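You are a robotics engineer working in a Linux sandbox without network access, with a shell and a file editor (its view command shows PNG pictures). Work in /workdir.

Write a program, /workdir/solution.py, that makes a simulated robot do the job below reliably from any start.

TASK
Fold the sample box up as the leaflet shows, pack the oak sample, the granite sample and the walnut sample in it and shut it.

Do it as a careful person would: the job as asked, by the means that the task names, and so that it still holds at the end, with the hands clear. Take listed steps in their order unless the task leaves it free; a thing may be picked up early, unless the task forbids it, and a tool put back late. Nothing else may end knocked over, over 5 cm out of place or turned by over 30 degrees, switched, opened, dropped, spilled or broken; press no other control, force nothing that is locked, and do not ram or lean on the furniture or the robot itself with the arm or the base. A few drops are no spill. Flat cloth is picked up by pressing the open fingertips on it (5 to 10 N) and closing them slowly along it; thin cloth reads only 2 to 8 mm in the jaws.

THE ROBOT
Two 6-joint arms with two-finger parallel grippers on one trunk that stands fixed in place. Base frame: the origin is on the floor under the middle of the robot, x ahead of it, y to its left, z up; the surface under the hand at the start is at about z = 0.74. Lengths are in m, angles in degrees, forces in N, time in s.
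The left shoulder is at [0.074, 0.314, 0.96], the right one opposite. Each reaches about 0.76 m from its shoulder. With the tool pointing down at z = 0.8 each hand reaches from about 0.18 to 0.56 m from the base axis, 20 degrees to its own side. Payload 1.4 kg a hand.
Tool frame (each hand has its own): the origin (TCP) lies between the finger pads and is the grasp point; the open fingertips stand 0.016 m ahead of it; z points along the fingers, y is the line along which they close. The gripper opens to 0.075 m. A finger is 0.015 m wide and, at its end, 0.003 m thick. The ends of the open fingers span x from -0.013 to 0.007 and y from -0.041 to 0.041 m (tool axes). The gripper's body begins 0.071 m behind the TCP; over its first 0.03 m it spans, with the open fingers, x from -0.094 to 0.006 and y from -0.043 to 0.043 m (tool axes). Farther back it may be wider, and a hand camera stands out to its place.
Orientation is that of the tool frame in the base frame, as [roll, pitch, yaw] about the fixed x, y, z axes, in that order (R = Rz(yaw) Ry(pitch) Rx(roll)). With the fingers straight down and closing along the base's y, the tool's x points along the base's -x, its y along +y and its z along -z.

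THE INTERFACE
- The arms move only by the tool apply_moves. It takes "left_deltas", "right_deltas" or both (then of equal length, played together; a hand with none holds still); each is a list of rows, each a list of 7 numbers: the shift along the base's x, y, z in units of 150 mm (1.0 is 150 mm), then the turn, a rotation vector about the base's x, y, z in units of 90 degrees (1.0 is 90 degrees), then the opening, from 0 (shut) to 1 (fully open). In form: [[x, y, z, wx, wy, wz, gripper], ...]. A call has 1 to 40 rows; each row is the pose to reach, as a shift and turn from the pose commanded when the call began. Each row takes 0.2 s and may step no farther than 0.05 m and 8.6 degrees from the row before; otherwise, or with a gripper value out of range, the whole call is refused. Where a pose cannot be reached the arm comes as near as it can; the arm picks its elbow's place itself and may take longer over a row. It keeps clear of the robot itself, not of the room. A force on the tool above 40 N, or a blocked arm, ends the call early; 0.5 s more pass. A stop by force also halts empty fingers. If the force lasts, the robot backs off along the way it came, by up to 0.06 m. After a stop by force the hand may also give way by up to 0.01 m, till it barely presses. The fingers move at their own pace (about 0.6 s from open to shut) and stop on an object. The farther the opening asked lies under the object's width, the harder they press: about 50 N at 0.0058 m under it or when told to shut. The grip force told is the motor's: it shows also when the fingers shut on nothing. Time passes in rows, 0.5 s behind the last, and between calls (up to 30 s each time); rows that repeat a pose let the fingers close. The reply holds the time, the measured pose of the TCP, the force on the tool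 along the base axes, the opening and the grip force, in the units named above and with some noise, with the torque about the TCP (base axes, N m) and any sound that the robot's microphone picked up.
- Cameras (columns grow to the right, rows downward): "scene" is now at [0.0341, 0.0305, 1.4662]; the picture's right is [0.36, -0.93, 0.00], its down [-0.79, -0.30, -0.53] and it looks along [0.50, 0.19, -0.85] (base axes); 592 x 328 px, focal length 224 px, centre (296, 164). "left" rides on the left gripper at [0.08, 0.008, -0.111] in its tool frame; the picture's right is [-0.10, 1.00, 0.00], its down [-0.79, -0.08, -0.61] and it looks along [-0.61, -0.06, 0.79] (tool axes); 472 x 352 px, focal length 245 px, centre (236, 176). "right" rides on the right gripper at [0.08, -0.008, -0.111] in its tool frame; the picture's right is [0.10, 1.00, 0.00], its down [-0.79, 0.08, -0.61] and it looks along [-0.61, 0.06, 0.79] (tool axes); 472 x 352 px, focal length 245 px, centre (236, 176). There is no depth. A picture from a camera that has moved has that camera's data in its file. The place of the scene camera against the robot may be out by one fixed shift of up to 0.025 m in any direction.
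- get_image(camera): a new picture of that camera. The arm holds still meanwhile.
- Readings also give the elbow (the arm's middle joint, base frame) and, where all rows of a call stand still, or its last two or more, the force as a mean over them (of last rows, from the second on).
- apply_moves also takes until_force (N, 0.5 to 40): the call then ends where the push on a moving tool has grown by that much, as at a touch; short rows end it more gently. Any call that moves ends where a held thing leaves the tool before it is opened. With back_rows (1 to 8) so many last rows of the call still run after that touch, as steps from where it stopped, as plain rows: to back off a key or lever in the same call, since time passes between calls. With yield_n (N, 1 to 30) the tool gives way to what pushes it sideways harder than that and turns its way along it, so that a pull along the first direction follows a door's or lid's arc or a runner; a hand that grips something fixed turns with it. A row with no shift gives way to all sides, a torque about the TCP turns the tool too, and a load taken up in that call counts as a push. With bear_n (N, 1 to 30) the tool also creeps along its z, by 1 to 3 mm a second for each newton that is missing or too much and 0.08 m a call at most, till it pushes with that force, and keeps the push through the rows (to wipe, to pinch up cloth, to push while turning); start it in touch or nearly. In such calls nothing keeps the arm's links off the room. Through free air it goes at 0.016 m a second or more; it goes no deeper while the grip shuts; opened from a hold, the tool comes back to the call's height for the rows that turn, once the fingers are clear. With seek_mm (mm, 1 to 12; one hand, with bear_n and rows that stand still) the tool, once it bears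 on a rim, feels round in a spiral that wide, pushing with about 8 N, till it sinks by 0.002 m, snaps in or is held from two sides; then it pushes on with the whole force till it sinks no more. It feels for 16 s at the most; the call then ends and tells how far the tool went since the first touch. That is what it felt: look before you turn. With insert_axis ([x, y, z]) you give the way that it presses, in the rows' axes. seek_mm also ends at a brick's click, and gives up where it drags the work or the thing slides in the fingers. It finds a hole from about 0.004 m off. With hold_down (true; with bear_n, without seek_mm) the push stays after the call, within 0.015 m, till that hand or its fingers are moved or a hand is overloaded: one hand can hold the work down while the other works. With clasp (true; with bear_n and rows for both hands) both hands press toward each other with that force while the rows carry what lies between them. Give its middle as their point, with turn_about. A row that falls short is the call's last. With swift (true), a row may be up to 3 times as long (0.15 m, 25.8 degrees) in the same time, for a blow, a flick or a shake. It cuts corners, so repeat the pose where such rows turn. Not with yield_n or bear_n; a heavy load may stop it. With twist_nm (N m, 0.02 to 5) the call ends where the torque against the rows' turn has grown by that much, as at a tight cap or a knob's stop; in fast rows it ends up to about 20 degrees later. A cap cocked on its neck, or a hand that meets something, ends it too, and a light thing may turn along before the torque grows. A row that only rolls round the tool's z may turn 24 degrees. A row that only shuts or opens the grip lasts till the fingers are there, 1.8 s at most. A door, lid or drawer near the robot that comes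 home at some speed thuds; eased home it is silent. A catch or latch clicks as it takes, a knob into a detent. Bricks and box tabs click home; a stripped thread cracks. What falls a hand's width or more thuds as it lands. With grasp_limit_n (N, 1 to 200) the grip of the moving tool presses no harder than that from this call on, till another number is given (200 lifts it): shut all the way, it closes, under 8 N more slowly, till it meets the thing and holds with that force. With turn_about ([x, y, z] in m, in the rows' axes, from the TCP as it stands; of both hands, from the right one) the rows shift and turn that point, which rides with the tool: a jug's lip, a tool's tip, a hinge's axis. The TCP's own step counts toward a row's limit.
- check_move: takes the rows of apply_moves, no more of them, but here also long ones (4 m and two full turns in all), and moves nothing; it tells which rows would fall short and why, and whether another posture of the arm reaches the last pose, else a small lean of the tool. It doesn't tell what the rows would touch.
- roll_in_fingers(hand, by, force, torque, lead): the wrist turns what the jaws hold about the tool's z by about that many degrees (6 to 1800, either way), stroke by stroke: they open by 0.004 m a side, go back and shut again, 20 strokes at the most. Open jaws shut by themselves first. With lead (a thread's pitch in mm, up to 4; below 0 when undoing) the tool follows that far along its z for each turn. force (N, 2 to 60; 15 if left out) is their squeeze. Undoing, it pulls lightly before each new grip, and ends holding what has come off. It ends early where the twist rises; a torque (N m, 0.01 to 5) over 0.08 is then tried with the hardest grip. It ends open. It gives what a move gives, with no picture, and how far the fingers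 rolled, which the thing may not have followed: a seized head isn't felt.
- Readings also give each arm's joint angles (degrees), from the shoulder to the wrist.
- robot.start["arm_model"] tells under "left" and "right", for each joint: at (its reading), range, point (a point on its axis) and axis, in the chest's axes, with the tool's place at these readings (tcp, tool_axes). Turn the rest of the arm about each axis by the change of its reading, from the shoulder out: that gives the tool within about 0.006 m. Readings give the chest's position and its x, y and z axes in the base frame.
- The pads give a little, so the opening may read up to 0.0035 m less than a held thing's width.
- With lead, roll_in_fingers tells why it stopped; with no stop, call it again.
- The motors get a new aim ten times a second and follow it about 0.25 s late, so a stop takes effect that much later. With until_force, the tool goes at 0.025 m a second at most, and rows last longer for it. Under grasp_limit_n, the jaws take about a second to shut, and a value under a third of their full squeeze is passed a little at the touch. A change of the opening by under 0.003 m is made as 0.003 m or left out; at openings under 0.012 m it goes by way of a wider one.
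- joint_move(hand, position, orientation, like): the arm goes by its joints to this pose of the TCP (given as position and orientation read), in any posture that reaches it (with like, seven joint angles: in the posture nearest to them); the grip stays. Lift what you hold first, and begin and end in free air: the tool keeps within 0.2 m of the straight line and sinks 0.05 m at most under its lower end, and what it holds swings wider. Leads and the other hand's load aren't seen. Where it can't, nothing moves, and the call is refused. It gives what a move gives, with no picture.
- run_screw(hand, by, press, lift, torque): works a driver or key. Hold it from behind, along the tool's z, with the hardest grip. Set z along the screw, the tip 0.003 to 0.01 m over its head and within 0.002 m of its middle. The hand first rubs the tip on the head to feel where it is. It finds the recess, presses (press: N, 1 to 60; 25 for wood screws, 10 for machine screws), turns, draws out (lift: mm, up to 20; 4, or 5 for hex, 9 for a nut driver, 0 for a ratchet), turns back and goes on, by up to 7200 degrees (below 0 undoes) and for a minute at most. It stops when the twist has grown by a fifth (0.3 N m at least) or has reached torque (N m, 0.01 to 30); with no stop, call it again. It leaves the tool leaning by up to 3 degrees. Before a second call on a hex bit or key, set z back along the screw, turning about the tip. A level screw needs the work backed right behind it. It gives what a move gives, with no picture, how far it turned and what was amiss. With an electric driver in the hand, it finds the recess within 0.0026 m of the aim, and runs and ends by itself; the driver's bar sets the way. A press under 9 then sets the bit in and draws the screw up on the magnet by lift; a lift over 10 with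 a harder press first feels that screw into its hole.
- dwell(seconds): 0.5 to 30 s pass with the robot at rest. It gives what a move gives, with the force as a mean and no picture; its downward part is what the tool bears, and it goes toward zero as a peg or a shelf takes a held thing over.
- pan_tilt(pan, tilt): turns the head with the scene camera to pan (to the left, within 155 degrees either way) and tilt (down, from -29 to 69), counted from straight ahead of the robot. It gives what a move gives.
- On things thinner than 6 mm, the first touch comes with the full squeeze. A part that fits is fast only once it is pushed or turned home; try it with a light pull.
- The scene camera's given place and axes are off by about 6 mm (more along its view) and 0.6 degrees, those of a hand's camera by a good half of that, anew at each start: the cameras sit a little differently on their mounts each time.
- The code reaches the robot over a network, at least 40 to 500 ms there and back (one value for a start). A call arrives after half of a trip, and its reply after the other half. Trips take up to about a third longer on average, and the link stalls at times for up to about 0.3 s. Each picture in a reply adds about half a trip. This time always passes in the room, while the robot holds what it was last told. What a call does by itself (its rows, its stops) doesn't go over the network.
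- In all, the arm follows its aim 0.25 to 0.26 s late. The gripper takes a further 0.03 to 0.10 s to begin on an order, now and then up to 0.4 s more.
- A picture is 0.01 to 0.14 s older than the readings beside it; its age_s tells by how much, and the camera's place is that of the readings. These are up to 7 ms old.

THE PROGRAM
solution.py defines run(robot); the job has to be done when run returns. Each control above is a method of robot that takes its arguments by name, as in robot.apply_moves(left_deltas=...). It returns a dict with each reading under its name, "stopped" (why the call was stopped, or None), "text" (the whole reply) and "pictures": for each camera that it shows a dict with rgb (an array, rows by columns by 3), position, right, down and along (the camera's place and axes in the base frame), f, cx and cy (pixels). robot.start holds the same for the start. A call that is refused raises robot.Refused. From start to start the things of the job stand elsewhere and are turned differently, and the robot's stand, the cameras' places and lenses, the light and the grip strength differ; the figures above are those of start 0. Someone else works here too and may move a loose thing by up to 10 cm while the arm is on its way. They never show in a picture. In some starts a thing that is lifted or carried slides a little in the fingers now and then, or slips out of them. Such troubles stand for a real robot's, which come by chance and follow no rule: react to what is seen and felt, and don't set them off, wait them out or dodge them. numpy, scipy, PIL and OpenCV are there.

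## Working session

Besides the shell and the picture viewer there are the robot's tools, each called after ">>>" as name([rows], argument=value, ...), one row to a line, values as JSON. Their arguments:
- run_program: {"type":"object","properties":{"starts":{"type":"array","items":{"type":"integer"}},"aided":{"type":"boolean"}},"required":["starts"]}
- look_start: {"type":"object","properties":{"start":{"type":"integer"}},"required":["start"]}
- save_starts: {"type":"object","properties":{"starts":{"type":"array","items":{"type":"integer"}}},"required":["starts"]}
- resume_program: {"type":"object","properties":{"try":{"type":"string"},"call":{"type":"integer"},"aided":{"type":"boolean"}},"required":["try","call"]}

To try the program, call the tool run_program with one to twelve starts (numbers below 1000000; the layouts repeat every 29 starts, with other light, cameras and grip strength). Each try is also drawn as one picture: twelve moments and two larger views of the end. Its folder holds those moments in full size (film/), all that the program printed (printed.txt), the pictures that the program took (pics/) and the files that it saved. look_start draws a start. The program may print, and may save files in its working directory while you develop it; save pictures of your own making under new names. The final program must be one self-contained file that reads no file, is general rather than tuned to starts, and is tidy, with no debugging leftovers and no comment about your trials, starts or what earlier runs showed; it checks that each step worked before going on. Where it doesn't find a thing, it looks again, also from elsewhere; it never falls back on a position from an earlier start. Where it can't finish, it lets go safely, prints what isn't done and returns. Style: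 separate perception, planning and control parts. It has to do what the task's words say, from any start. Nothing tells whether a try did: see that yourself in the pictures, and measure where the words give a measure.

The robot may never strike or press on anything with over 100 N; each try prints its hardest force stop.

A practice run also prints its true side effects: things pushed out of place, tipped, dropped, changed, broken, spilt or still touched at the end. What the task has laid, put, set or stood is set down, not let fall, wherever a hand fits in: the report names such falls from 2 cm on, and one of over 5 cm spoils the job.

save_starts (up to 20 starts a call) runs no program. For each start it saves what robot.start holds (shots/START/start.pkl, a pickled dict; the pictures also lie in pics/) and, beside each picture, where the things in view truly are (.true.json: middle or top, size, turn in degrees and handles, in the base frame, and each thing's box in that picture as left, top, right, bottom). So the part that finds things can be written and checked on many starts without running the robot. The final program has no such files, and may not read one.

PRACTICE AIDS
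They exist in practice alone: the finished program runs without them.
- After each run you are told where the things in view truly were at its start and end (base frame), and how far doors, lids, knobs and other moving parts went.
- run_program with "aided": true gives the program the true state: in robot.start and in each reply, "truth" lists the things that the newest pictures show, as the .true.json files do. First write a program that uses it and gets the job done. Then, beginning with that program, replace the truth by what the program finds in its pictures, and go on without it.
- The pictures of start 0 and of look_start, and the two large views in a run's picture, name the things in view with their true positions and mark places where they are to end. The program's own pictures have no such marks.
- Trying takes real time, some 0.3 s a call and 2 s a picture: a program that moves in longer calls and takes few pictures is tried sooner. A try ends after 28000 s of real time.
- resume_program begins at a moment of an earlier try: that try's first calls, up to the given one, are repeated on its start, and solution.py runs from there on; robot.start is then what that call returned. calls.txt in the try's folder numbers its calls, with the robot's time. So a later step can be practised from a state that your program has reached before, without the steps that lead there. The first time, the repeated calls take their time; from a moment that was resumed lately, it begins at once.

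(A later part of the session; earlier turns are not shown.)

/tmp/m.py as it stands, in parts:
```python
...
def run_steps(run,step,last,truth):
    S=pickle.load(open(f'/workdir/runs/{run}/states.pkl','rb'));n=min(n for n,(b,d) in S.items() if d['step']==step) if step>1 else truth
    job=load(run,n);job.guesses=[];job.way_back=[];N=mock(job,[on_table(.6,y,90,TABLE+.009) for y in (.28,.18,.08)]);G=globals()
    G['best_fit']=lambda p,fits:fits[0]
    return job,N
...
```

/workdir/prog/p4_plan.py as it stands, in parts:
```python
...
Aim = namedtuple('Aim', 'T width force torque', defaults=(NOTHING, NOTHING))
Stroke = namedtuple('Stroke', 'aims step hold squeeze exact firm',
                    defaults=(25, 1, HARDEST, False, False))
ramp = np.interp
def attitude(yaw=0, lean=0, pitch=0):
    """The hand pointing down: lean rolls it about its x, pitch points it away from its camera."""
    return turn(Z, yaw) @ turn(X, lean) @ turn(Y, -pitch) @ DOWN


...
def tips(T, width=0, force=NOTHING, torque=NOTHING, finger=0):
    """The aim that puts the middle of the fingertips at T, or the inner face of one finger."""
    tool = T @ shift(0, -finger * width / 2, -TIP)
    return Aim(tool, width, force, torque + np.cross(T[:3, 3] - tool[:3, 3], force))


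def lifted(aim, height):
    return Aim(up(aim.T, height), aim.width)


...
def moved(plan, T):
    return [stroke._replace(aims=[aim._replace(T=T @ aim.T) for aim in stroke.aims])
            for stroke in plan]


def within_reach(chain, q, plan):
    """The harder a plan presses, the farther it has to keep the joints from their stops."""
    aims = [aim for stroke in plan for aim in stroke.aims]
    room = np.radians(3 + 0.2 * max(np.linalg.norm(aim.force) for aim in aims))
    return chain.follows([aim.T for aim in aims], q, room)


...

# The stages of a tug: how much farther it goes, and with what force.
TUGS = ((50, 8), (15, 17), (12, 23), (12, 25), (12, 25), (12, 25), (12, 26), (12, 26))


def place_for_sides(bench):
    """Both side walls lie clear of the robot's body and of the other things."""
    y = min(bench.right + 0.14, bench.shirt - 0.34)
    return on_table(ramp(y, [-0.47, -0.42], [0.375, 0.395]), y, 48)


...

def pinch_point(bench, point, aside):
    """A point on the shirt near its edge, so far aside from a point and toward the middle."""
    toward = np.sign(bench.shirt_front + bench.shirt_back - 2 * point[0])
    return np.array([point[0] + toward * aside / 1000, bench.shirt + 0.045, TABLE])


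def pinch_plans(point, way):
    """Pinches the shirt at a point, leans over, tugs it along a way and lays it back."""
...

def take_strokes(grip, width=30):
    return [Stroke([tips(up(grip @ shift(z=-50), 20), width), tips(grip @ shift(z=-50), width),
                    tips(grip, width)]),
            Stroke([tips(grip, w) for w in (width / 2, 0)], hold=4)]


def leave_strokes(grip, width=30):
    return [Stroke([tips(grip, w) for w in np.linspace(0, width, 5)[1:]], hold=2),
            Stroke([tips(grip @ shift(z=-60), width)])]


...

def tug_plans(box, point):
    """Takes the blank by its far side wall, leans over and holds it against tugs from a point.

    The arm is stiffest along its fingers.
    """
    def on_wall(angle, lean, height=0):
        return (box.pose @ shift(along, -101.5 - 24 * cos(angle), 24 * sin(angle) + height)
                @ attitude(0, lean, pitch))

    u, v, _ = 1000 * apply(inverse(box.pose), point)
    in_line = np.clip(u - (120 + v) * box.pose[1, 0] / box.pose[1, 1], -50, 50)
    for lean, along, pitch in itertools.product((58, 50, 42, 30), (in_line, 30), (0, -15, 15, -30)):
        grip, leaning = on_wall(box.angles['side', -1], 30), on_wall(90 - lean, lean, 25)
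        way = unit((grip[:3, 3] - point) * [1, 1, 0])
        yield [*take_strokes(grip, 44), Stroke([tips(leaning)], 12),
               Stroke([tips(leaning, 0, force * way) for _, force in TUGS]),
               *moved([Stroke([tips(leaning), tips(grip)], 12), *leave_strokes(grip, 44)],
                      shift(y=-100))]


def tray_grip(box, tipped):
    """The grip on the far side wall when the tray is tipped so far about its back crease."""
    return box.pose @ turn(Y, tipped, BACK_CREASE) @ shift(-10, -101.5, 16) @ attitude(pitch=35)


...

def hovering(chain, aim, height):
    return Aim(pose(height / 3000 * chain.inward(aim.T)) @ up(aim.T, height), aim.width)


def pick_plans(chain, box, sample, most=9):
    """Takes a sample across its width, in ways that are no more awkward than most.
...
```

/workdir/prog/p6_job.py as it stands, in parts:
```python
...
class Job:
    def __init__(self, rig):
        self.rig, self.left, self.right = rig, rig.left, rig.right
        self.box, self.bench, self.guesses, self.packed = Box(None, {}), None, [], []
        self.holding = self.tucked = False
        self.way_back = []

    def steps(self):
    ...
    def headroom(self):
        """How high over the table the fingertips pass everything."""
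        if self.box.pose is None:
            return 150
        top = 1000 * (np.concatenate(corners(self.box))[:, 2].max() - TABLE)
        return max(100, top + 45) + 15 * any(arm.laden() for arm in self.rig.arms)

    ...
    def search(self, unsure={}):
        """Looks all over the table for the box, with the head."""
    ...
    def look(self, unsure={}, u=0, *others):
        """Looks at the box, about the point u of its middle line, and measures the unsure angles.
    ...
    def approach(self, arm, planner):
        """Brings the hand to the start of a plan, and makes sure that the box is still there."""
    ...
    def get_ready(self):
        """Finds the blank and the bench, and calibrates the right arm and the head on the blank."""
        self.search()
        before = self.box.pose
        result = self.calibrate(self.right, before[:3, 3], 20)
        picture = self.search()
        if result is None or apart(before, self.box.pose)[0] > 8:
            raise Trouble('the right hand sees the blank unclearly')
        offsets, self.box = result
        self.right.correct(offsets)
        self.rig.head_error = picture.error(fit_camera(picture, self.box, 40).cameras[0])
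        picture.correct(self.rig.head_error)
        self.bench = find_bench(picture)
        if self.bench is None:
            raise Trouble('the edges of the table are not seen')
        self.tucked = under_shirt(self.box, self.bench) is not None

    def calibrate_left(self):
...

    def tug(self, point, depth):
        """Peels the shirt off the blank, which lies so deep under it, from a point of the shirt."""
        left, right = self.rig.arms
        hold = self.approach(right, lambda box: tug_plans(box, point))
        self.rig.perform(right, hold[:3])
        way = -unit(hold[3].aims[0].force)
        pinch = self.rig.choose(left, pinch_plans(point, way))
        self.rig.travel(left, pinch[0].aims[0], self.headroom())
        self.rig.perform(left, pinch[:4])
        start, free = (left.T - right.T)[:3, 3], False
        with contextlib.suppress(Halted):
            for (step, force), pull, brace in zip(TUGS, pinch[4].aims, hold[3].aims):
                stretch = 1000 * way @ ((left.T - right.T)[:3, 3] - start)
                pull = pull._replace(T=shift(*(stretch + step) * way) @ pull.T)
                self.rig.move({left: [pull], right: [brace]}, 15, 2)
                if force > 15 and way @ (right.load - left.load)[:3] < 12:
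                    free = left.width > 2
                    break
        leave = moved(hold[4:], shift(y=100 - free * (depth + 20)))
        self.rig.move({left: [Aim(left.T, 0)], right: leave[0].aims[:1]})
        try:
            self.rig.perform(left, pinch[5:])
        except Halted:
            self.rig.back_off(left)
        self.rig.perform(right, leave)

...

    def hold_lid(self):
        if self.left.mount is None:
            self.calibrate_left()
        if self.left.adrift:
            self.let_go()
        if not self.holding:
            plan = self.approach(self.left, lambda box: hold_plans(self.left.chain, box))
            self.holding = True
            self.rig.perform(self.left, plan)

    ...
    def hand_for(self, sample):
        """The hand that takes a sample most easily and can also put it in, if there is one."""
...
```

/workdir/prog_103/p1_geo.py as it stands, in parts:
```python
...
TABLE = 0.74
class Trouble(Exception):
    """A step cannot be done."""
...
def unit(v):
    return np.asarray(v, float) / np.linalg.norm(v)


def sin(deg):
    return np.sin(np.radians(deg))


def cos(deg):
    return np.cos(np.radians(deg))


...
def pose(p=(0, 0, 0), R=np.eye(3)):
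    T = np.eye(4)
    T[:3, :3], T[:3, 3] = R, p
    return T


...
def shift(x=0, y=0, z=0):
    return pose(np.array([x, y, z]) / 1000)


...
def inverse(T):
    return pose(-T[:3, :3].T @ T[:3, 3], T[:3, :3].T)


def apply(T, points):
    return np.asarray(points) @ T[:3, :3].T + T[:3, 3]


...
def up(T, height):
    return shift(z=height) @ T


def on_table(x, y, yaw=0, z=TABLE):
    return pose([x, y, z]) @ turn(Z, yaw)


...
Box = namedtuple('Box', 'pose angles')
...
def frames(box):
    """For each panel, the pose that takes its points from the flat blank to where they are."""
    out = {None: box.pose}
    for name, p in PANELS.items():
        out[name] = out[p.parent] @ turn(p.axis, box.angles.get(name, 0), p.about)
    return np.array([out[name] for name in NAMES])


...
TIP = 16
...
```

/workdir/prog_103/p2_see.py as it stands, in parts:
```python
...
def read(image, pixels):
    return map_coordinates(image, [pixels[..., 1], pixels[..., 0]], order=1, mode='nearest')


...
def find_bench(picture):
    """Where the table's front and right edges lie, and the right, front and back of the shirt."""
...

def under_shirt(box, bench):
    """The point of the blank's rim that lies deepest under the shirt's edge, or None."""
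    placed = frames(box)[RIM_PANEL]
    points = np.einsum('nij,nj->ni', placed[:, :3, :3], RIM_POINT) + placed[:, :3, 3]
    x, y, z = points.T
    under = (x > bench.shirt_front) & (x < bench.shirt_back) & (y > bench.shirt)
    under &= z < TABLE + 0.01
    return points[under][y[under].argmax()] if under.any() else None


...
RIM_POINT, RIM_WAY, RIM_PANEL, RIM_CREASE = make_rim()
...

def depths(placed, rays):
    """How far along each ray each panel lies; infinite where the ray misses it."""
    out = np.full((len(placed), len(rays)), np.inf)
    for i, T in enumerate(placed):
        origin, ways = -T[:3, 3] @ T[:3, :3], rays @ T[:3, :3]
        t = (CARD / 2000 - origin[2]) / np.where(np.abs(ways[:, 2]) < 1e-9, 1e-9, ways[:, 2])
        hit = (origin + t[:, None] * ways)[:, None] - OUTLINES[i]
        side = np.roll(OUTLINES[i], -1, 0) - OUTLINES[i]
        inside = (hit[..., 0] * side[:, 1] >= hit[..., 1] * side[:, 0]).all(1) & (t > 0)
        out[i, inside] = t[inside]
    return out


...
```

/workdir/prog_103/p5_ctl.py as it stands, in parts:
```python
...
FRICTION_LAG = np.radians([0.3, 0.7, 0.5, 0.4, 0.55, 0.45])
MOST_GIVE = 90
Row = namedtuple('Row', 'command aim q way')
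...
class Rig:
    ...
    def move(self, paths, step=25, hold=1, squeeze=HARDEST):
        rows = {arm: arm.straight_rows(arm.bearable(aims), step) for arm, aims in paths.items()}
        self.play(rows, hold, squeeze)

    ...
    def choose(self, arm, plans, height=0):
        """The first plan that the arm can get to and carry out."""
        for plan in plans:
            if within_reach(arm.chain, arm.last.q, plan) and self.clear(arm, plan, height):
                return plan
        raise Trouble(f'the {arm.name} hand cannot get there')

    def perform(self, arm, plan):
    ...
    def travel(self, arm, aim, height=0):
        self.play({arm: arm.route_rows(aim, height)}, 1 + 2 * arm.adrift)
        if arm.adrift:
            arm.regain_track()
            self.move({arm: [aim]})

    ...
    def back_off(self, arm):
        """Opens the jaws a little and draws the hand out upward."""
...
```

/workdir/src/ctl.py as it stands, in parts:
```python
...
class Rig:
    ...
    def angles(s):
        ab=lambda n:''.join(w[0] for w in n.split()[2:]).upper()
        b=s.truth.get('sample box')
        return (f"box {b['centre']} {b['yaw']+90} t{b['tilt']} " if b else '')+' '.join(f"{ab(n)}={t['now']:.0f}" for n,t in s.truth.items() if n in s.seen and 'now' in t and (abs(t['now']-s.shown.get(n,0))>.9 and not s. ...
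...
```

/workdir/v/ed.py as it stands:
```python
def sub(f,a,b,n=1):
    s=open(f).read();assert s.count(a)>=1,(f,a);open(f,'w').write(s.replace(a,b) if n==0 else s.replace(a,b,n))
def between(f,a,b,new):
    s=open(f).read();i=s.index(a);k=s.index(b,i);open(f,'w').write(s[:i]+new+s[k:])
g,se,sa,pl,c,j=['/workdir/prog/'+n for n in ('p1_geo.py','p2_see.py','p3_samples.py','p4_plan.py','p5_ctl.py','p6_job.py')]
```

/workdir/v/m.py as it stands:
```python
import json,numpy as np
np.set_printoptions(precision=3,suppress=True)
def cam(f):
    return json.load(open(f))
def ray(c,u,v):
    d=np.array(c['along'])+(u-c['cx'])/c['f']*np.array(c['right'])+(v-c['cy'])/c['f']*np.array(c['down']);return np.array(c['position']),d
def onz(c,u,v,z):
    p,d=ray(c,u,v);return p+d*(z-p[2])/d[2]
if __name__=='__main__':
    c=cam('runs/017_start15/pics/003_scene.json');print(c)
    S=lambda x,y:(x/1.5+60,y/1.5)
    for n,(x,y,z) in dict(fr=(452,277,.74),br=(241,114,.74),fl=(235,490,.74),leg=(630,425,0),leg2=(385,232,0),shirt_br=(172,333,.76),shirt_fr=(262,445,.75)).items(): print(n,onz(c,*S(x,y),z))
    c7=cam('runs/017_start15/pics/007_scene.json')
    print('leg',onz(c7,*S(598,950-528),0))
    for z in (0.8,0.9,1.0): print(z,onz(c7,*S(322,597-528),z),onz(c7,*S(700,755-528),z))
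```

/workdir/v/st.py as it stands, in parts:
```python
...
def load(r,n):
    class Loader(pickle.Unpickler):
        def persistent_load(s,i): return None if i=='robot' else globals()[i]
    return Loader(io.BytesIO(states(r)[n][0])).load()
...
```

>>> resume_program(try="100_start123", call=122)

```text
start 123: the program ran to its end; ended at 291 s after 35 calls; force stops 0; side effects: none; picture: runs/108_start123/film.png
truly, at the start (base frame, m): sample box middle [0.418, -0.229, 0.742], turned -114.0 degrees; oak sample middle [0.651, 0.146, 0.758], turned -179.0 degrees; sample box inside top [0.419, -0.23, 0.744], turned -114.0 degrees; granite sample middle [0.654, 0.04, 0.758], turned -179.0 degrees; walnut sample middle [0.656, -0.066, 0.758], turned -179.0 degrees; sample box front wall middle [0.325, -0.189, 0.742], turned to -0.1 degrees (shut 90.0, open 0.0); sample box wall top middle [0.3, -0.177, 0.742], turned to -0.0 degrees (shut 90.0, open 0.0); sample box right front ear middle [0.273, -0.304, 0.742], turned to -0.0 degrees (shut 90.0, open 0.0); sample box inner wall middle [0.275, -0.166, 0.742], turned to -0.0 degrees (shut 90.0, open 0.0); sample box right side middle [0.367, -0.345, 0.742], turned to 0.0 degrees (shut 90.0, open 0.0); sample box left front ear middle [0.375, -0.073, 0.744], turned to 1.0 degrees (shut 90.0, open 0.0); sample box back wall middle [0.511, -0.27, 0.742], turned to 0.0 degrees (shut 90.0, open 0.0); sample box left side middle [0.469, -0.114, 0.743], turned to 0.0 degrees (shut 90.0, open 0.0); sample box right back ear middle [0.459, -0.385, 0.742], turned to 0.1 degrees (shut 90.0, open 0.0); sample box left back ear middle [0.561, -0.155, 0.743], turned to -0.0 degrees (shut 90.0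, open 0.0); sample box lid middle [0.598, -0.309, 0.742], turned to 0.0 degrees (shut 90.0, open 0.0)
truly, at the end (base frame, m): sample box middle [0.433, -0.215, 0.743], turned -114.0 degrees; oak sample middle [0.651, 0.146, 0.758], turned -179.0 degrees; sample box inside top [0.435, -0.215, 0.745], turned -114.0 degrees; granite sample middle [0.654, 0.04, 0.758], turned -179.0 degrees; walnut sample middle [0.656, -0.066, 0.758], turned -179.0 degrees; sample box right side middle [0.388, -0.318, 0.765], turned to 62.1 degrees (shut 90.0, open 0.0); sample box right front ear middle [0.294, -0.277, 0.766], turned to -1.5 degrees (shut 90.0, open 0.0); sample box right back ear middle [0.48, -0.358, 0.763], turned to 1.2 degrees (shut 90.0, open 0.0); orange work t-shirt middle [0.439, 0.068, 0.753], its own corners (two of the hem, then the upper outer ends) [[0.391, 0.226, 0.747], [0.487, 0.226, 0.75], [0.538, 0.122, 0.75], [0.339, 0.122, 0.749]], the middle of its top edge [0.439, 0.242, 0.742], 26% lying open; sample box front wall middle [0.341, -0.174, 0.745], turned to 1.1 degrees (shut 90.0, open 0.0); sample box wall top middle [0.315, -0.162, 0.746], turned to 0.3 degrees (shut 90.0, open 0.0); sample box right lid wing middle [0.57, -0.402, 0.742], turned to 0.4 degrees (shut 90.0, open 0.0); sample box inner wall middle [0.29, -0.151, 0.747], turned to 0.0 degrees (shut 90.0, open 0.0); sample box back wall middle [0.526, -0.256, 0.742], turned to 0.5 degrees (shut 90.0, open 0.0)
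truly, parts that move: sample box front wall turns from 90 (shut) to 0 (open) degrees: -0.1 at the start, -0.1 to 3.6 on the way, 1.1 at the end; sample box wall top turns from 90 (shut) to 0 (open) degrees: -0 at the start, -0 to 0.3 on the way, 0.3 at the end; sample box right front ear turns from 90 (shut) to 0 (open) degrees: -0 at the start, -1.9 to 0.9 on the way, -1.5 at the end; sample box inner wall turns from 90 (shut) to 0 (open) degrees: -0 at the start, -0 to -0 on the way, 0 at the end; sample box right side turns from 90 (shut) to 0 (open) degrees: 0 at the start, 0 to 68.9 on the way, 62.1 at the end; sample box left front ear turns from 90 (shut) to 0 (open) degrees: 1 at the start, -2.3 to 4.1 on the way, 0.9 at the end; sample box back wall turns from 90 (shut) to 0 (open) degrees: 0 at the start, -1.5 to 0.5 on the way, 0.5 at the end; sample box left side turns from 90 (shut) to 0 (open) degrees: 0 at the start, -2.4 to 5.3 on the way, -0.5 at the end
[131] tug l [432. -43. 791.] e[-1. -2.  1.] F[-2.  2.  1.] g10 w55.9 70s
[132] tug l [430. -43. 761.] e[-3. -2. -4.] F[ 3. -3. 14.] g57 w55.9 105s
[133] tug l [430. -38. 762.] e[-3.  3. -4.] F[ 4. -2. 14.] g56 w6.2 175s
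[134] tug l [432. -21. 783.] e[-1.  8. -7.] F[1. 1. 2.] g6 w5.4 250s
[136] tug l [430.  20. 792.] e[ -5. -11.   2.] F[  3. -16.  -3.] g48 w5.4 r [ 423. -342.  791.] e[3. 9. 5.] F[-1. 14.  1.] g50 w2.2 304s
[138] tug l [435.  23. 786.] e[ 1.  6. -4.] F[ -3. -18.   2.] g75 w5.7 r [ 426. -350.  789.] e[7. 0. 3.] F[-0. 22.  2.] g87 w2.2 358s
[140] tug l [434.  30. 784.] e[-1.  4. -6.] F[  3. -28.  -2.] g97 w5.9 r [ 426. -354.  788.] e[ 7. -3.  2.] F[-0. 26.  0.] g109 w2.2 414s
[142] tug l [435.  39. 786.] e[-0.  3. -3.] F[  0. -30.  -3.] g111 w5.9 r [ 424. -353.  790.] e[ 5. -3.  3.] F[-3. 30.  1.] g126 w2.4 459s
[143] says: stopped in row 6 (left hand): the arm was blocked; the commanded pose is now the measured one
[144] tug l [462.  37. 809.] e[0. 0. 0.] F[-4. -3.  1.] g0 w5.4 r [ 424. -339.  805.] e[0. 0. 0.] F[0. 5. 0.] g0 w2.2 524s
[146] tug l [451.  27. 806.] e[-11. -10.  -3.] F[-7. -6.  0.] g16 w5.4 r [ 421. -348.  793.] e[2. 3. 7.] F[ 4.  4. -1.] g10 w2.2 556s
[147] tug l [439. -39. 777.] e[ 6.  2. -4.] F[-3.  4.  1.] g8 w5.1 649s
[148] tug l [439. -36. 775.] e[ 6.  5. -7.] F[-2.  2.  1.] g10 w40.2 690s
[149] tug l [437. -32. 823.] e[  4.   9. -13.] F[-1.  1. -2.] g24 w40.2 728s
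[154] tug l [ 255.  300. 1000.] e[-5.  0. -0.] F[-3. -0. -1.] g1 w40.2 802s
[157] LATE in 1
1@122 805s
```

```bash
cd /workdir; for d in runs/100_start1{28,33,35,37,39,41,46,47} runs/09[0-8]*; do grep -B3 "STEP 10" $d/log.txt 2>/dev/null | grep look | tail -1 | cut -c1-170; done; python3 - <<'P'
exec(open('/workdir/v/ed.py').read())
between(pl,"# The stages of a tug","\n\ndef place_for_sides",'''# The stages of a tug: how much farther it goes, and with what force.
TUGS = ((50, 8), (15, 17), (12, 23), (12, 26), (12, 28), (12, 28))
''')
sub(c,"MOST_GIVE = 90","MOST_GIVE = 105")
between(pl,"def pinch_point","def take_strokes",'''def pinch_plans(point, way, astray):
    """Pinches the shirt at a point, leans over and tugs it along a way.

    The shirt is then laid back where it belongs, from where it has gone so far astray.
    """
    for lean, yaw, pitch in itertools.product((52, 44, 34), (0, -20, 20), (0, 12, 24)):
        foot = on_table(*point[:2], yaw)
        down, leaning = (up(foot, h) @ attitude(0, -a, pitch) for h, a in ((10, 0), (40, lean)))
        home = shift(0, -astray, 16) @ down
        yield [Stroke([tips(up(down, h), 56) for h in (70, 24)]),
               Stroke([tips(down, 56), tips(down, 56, -12 * Z)], 10, 2),
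               Stroke([tips(down, width, -12 * Z) for width in np.linspace(48, 0, 6)], hold=3),
               Stroke([tips(up(down, 20)), tips(leaning)], 15),
               Stroke([tips(leaning, 0, force * way) for _, force in TUGS]),
               Stroke([tips(shift(y=-astray) @ leaning), tips(home)], 15),
               Stroke([tips(home, 40)], hold=3), Stroke([tips(up(home, 54), 40)])]


''')
between(pl,"def tug_plans","def tray_grip",'''def brace_plans(box, point, clear):
    """Takes the blank by its far side wall, holds it against tugs from a point and sets it down
    so much farther from the shirt. The hand leans, since the arm is stiffest along its fingers.
    """
    def on_wall(angle, lean, height=0):
        return (box.pose @ shift(along, -101.5 - 24 * cos(angle), 24 * sin(angle) + height)
                @ attitude(0, lean, pitch))

    u, v, _ = 1000 * apply(inverse(box.pose), point)
    in_line = np.clip(u - (120 + v) * box.pose[1, 0] / box.pose[1, 1], -50, 50)
    for lean, along, pitch in itertools.product((58, 50, 42, 30), (in_line, 30), (0, -15, 15, -30)):
        grip, leaning = on_wall(box.angles['side', -1], 30), on_wall(90 - lean, lean, 25)
        way = unit((grip[:3, 3] - point) * [1, 1, 0])
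        yield [*take_strokes(grip, 44), Stroke([tips(leaning)], 12),
               Stroke([tips(leaning, 0, force * way) for _, force in TUGS]),
               *moved([Stroke([tips(leaning), tips(grip)], 12), *leave_strokes(grip, 44)],
                      shift(y=-clear))]


''')
between(j,"    def tug(self, point, depth):","    def hold_lid",'''    def tug_loose(self, pulls, braces, way):
        """The hands pull apart, stage by stage. Tells whether what held them has come loose."""
        left, right = self.rig.arms
        start = (left.T - right.T)[:3, 3]
        with contextlib.suppress(Halted):
            for (step, force), pull, brace in zip(TUGS, pulls, braces):
                stretch = 1000 * way @ ((left.T - right.T)[:3, 3] - start)
                pull = pull._replace(T=shift(*(stretch + step) * way) @ pull.T)
                self.rig.move({left: [pull], right: [brace]}, 15, 2)
                if force > 15 and way @ (right.load - left.load)[:3] < 12:
                    return True
        return 1000 * way @ ((left.T - right.T)[:3, 3] - start) > 170

    def peel(self, aside):
        """The right hand holds the blank, and the left one peels the shirt off it."""
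        shirt, (left, right) = self.shirt, self.rig.arms
        x, y, _ = under_shirt(self.box, shirt)
        x += aside / 1000 * np.sign(shirt.shirt_front + shirt.shirt_back - 2 * x)
        point = np.array([x, shirt.shirt + 0.045, TABLE])
        clear = max(1000 * (y - self.bench.shirt) + 35, 0)
        hold = self.approach(right, lambda box: brace_plans(box, point, clear))
        self.rig.perform(right, hold[:3])
        way, astray = -unit(hold[3].aims[0].force), 1000 * (shirt.shirt - self.bench.shirt)
        pinch = self.rig.choose(left, pinch_plans(point, way, astray))
        self.rig.travel(left, pinch[0].aims[0], self.headroom())
        self.rig.perform(left, pinch[:4])
        loose = self.tug_loose(pinch[4].aims, hold[3].aims, way)
        leave = moved(hold[4:], shift(y=0 if loose else clear))
        self.rig.move({left: [Aim(left.T, 0)], right: leave[0].aims[:1]})
        try:
            self.rig.perform(left, pinch[5:])
        except Halted:
            self.rig.back_off(left)
        self.rig.perform(right, leave)

    def free_from_shirt(self):
        """Keeps a blank that was tucked into the shirt's edge from taking the shirt along."""
        while self.shirt and under_shirt(self.box, self.shirt) is not None:
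            if not self.peel_places:
                raise Trouble('the blank is caught in the shirt')
            self.peel(self.peel_places.pop(0))
            self.shirt = find_bench(self.search()) or self.shirt
            self.look()
        self.shirt = None

''')
sub(j,"        self.holding = self.tucked = False\n        self.way_back = []\n","        self.holding, self.way_back = False, []\n        self.shirt, self.peel_places = None, [60, 0, 100]\n")
sub(j,"        self.tucked = under_shirt(self.box, self.bench) is not None\n","        if under_shirt(self.box, self.bench) is not None:\n            self.shirt = self.bench\n")

# picking: keep the hand clear of the box
sub(se,'''def under_shirt(box, bench):
    """The point of the blank's rim that lies deepest under the shirt's edge, or None."""
    placed = frames(box)[RIM_PANEL]
    points = np.einsum('nij,nj->ni', placed[:, :3, :3], RIM_POINT) + placed[:, :3, 3]
''','''def under_shirt(box, bench):
    """The point of the blank's rim that lies deepest under the shirt's edge, or None."""
    points = rim(box)
''')
sub(se,'''def depths(placed, rays):''','''def rim(box):
    placed = frames(box)[RIM_PANEL]
    return np.einsum('nij,nj->ni', placed[:, :3, :3], RIM_POINT) + placed[:, :3, 3]


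def depths(placed, rays):''')
sub(pl,'''def hovering(chain''','''def clearance(points, aims):
    """About how near the fingers and the gripper's body come to any of these points."""
    def gap(aim):
        x, y, z = 1000 * apply(inverse(aim.T), points).T
        half = ramp(z, [-72, -52, 0, TIP], [62, *(aim.width / 2 + np.array([22, 6, 3]))])
        back = ramp(z, [-72, -52, 0, TIP], [-94, -66, -20, -5])
        return np.max([np.abs(y) - half, back - x, x - 12, z - TIP], 0).min()

    return min(map(gap, aims))


def hovering(chain''')
P
cat > /tmp/c.py <<'P'
exec(open('/tmp/m.py').read().split("job,N=run_steps")[0])
import json
job,N=run_steps('100_start147',10,14,0);print({k:round(v) for k,v in job.box.angles.items()})
A=job.box.angles
for n in range(29):
    T={}
    for f in glob.glob(f'/workdir/shots/{n}/**/*.true.json',recursive=True):
        for t in json.load(open(f))['things']: T[t['name']]=t
    sh=[t for k,t in T.items() if 'shirt' in k];g=T['granite sample'];a=(g['yaw']+180)%180+90
    d=np.array([cos(a),sin(a)]);d*=np.sign(d[1])
    sy=sh[0]['centre'][1]-0.157 if sh else (-0.134 if n==5 else -0.086 if g['centre'][1]<.09 else -.03)
    out=f'{n:2d} x{g["centre"][0]:.2f} '
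    for dx in (0,0.015):
      box=Box(on_table(0.35+dx,min(sy-.12,-.16),90),A);job.box=box
      for k in (1,0,-1):
        s=on_table(*(np.array(g['centre'][:2])+.106*k*d),a,TABLE+.009);job.packed=[]
        arm=job.hand_for(s)
        if arm is None: out+='  none';continue
        plan=next(p for p in pick_plans(arm.chain,box,s) if within_reach(arm.chain,arm.last.q,p))
        aims=[x for st in plan for x in st.aims]+[lifted(plan[0].aims[0],h) for h in (30,60,90)]
        out+=f' {arm.name[0]}{clearance(rim(box),aims):4.0f}'
      out+=' |'
    print(out)
P
time python3 /tmp/c.py
```

```text
[537] look at 0.348 -0.167 90 off [-0.1 -0.1] -0.6 t0 BA 36/36 FE+ 81/90 FE- 84/90
[590] look at 0.353 -0.167 90 off [-1.  -2.9] -0.5 t0 FR 85/89 FE- 84/90
[594] look at 0.353 -0.204 90 off [0.3 1.8] -0.1 t0 FR 82/89 FE+ 81/90
[567] look at 0.349 -0.197 90 off [-2.3 -1. ] 1.2 t0 BA 37/36 FE+ 81/90
[565] look at 0.350 -0.162 90 off [-1.6 -1.8] 0.2 t0 FR 84/89 FE- 83/90
[607] look at 0.345 -0.212 90 off [-2.2 -0.5] -0.8 t0 FE- 82/90
[585] look at 0.349 -0.200 90 off [-1.9 -1. ] 0.4 t0 BA 37/36 FE- 83/90
{'floor': 0, 'front': 86, 'top': 93, 'inner': 91, 'back': 37, 'lid': 0, 'tuck': 61, ('side', 1): 87, ('front ear', 1): 86, ('back ear', 1): 85, ('wing', 1): 90, ('side', -1): 91, ('front ear', -1): 83, ('back ear', -1): 88, ('wing', -1): 92}
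 0 x0.59  l 249 l 150 l  70 | l 248 l 149 l  64 |
 1 x0.68  l 188 l 124  none | l 175 l 111  none |
 2 x0.66  l 173 l 112 r  70 | l 161 l  99 r  61 |
 3 x0.55  l 115 l  37 r  23 | l 114 l  22 r  10 |
 4 x0.58  l 118 l  77 l  58 | l 118 l  62 l  44 |
 5 x0.53  r  10 r   7 r  17 | r  -2 r  -7 r   2 |
 6 x0.57  l 169 l  67 l  58 | l 169 l  55 l  43 |
 7 x0.65  l 166 l 128 r  69 | l 153 l 115 r  60 |
 8 x0.54  l 160 l  44 l  32 | l 159 l  39 l  17 |
 9 x0.58  l  87 l  79 l  53 | l  75 l  65 l  40 |
10 x0.58  l 153 l  71 l  54 | l 152 l  67 l  39 |
11 x0.53  l  76 r   2 r  21 | l  75 r  -8 r   6 |
12 x0.56  l 115 l  45 r  31 | l 114 l  30 r  17 |
13 x0.57  l  64 l  52 r  58 | l  53 l  38 r  44 |
14 x0.57  l  87 r  30 r  39 | l  87 r  18 r  24 |
15 x0.57  l  72 l  65 r  58 | l  61 l  50 r  45 |
16 x0.57  l 103 l  64 r  50 | l 103 l  49 r  36 |
17 x0.62  l 140 l 117 l 100 | l 138 l 102 l  85 |
18 x0.58  l 133 l  86 l  70 | l 133 l  71 l  56 |
19 x0.56  l  70 l  45 r  40 | l  69 l  30 r  27 |
20 x0.57  l 106 l  59 l  38 | l 105 l  44 l  23 |
21 x0.53  l 119 l  25 r  20 | l 119 l  16 r   5 |
22 x0.58  l 165 l  83 l  31 | l 162 l  80 l  17 |
23 x0.54  l 112 l  28 r  25 | l 111 l  13 r  10 |
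24 x0.58  l 110 l  71 l  51 | l 111 l  56 l  37 |
25 x0.56  l 118 l  48 r  34 | l 118 l  34 r  20 |
26 x0.59  l  86 l  80 l  51 | l  71 l  65 l  38 |
27 x0.59  l 112 l  88 r  55 | l 112 l  73 r  42 |
28 x0.53  l 132 l  27 r   8 | l 132 l  13 r  -6 |
real	0m13.269s
user	0m11.904s
sys	0m0.270s
```

```bash
cd /workdir; ls; cat mk.sh; wc -l prog/*.py; cat /tmp/c.py
```

```text
__pycache__
dbg.py
exp
last.sh
mk.sh
mont.py
pics
prog
prog_074
prog_083
prog_085
prog_092
prog_099
prog_100
prog_103
resume.pkl
rs.sh
runs
shots
solution.py
src
start0
tab.py
v
#!/bin/bash
# mk.sh [final | python lines appended after the practice layer]
cd /workdir
if [ "$1" = final ]; then cat prog/p*.py > solution.py; else cat prog/p*.py dbg.py > solution.py; for l in "$@"; do if [ -f "$l" ]; then cat "$l"; else echo "$l"; fi >> solution.py; done; fi
python3 -m py_compile solution.py
   294 prog/p1_geo.py
   425 prog/p2_see.py
   113 prog/p3_samples.py
   671 prog/p4_plan.py
   280 prog/p5_ctl.py
   539 prog/p6_job.py
  2322 total
exec(open('/tmp/m.py').read().split("job,N=run_steps")[0])
import json
job,N=run_steps('100_start147',10,14,0);print({k:round(v) for k,v in job.box.angles.items()})
A=job.box.angles
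for n in range(29):
    T={}
    for f in glob.glob(f'/workdir/shots/{n}/**/*.true.json',recursive=True):
        for t in json.load(open(f))['things']: T[t['name']]=t
    sh=[t for k,t in T.items() if 'shirt' in k];g=T['granite sample'];a=(g['yaw']+180)%180+90
    d=np.array([cos(a),sin(a)]);d*=np.sign(d[1])
    sy=sh[0]['centre'][1]-0.157 if sh else (-0.134 if n==5 else -0.086 if g['centre'][1]<.09 else -.03)
    out=f'{n:2d} x{g["centre"][0]:.2f} '
    for dx in (0,0.015):
      box=Box(on_table(0.35+dx,min(sy-.12,-.16),90),A);job.box=box
      for k in (1,0,-1):
        s=on_table(*(np.array(g['centre'][:2])+.106*k*d),a,TABLE+.009);job.packed=[]
        arm=job.hand_for(s)
        if arm is None: out+='  none';continue
        plan=next(p for p in pick_plans(arm.chain,box,s) if within_reach(arm.chain,arm.last.q,p))
        aims=[x for st in plan for x in st.aims]+[lifted(plan[0].aims[0],h) for h in (30,60,90)]
        out+=f' {arm.name[0]}{clearance(rim(box),aims):4.0f}'
      out+=' |'
    print(out)
```

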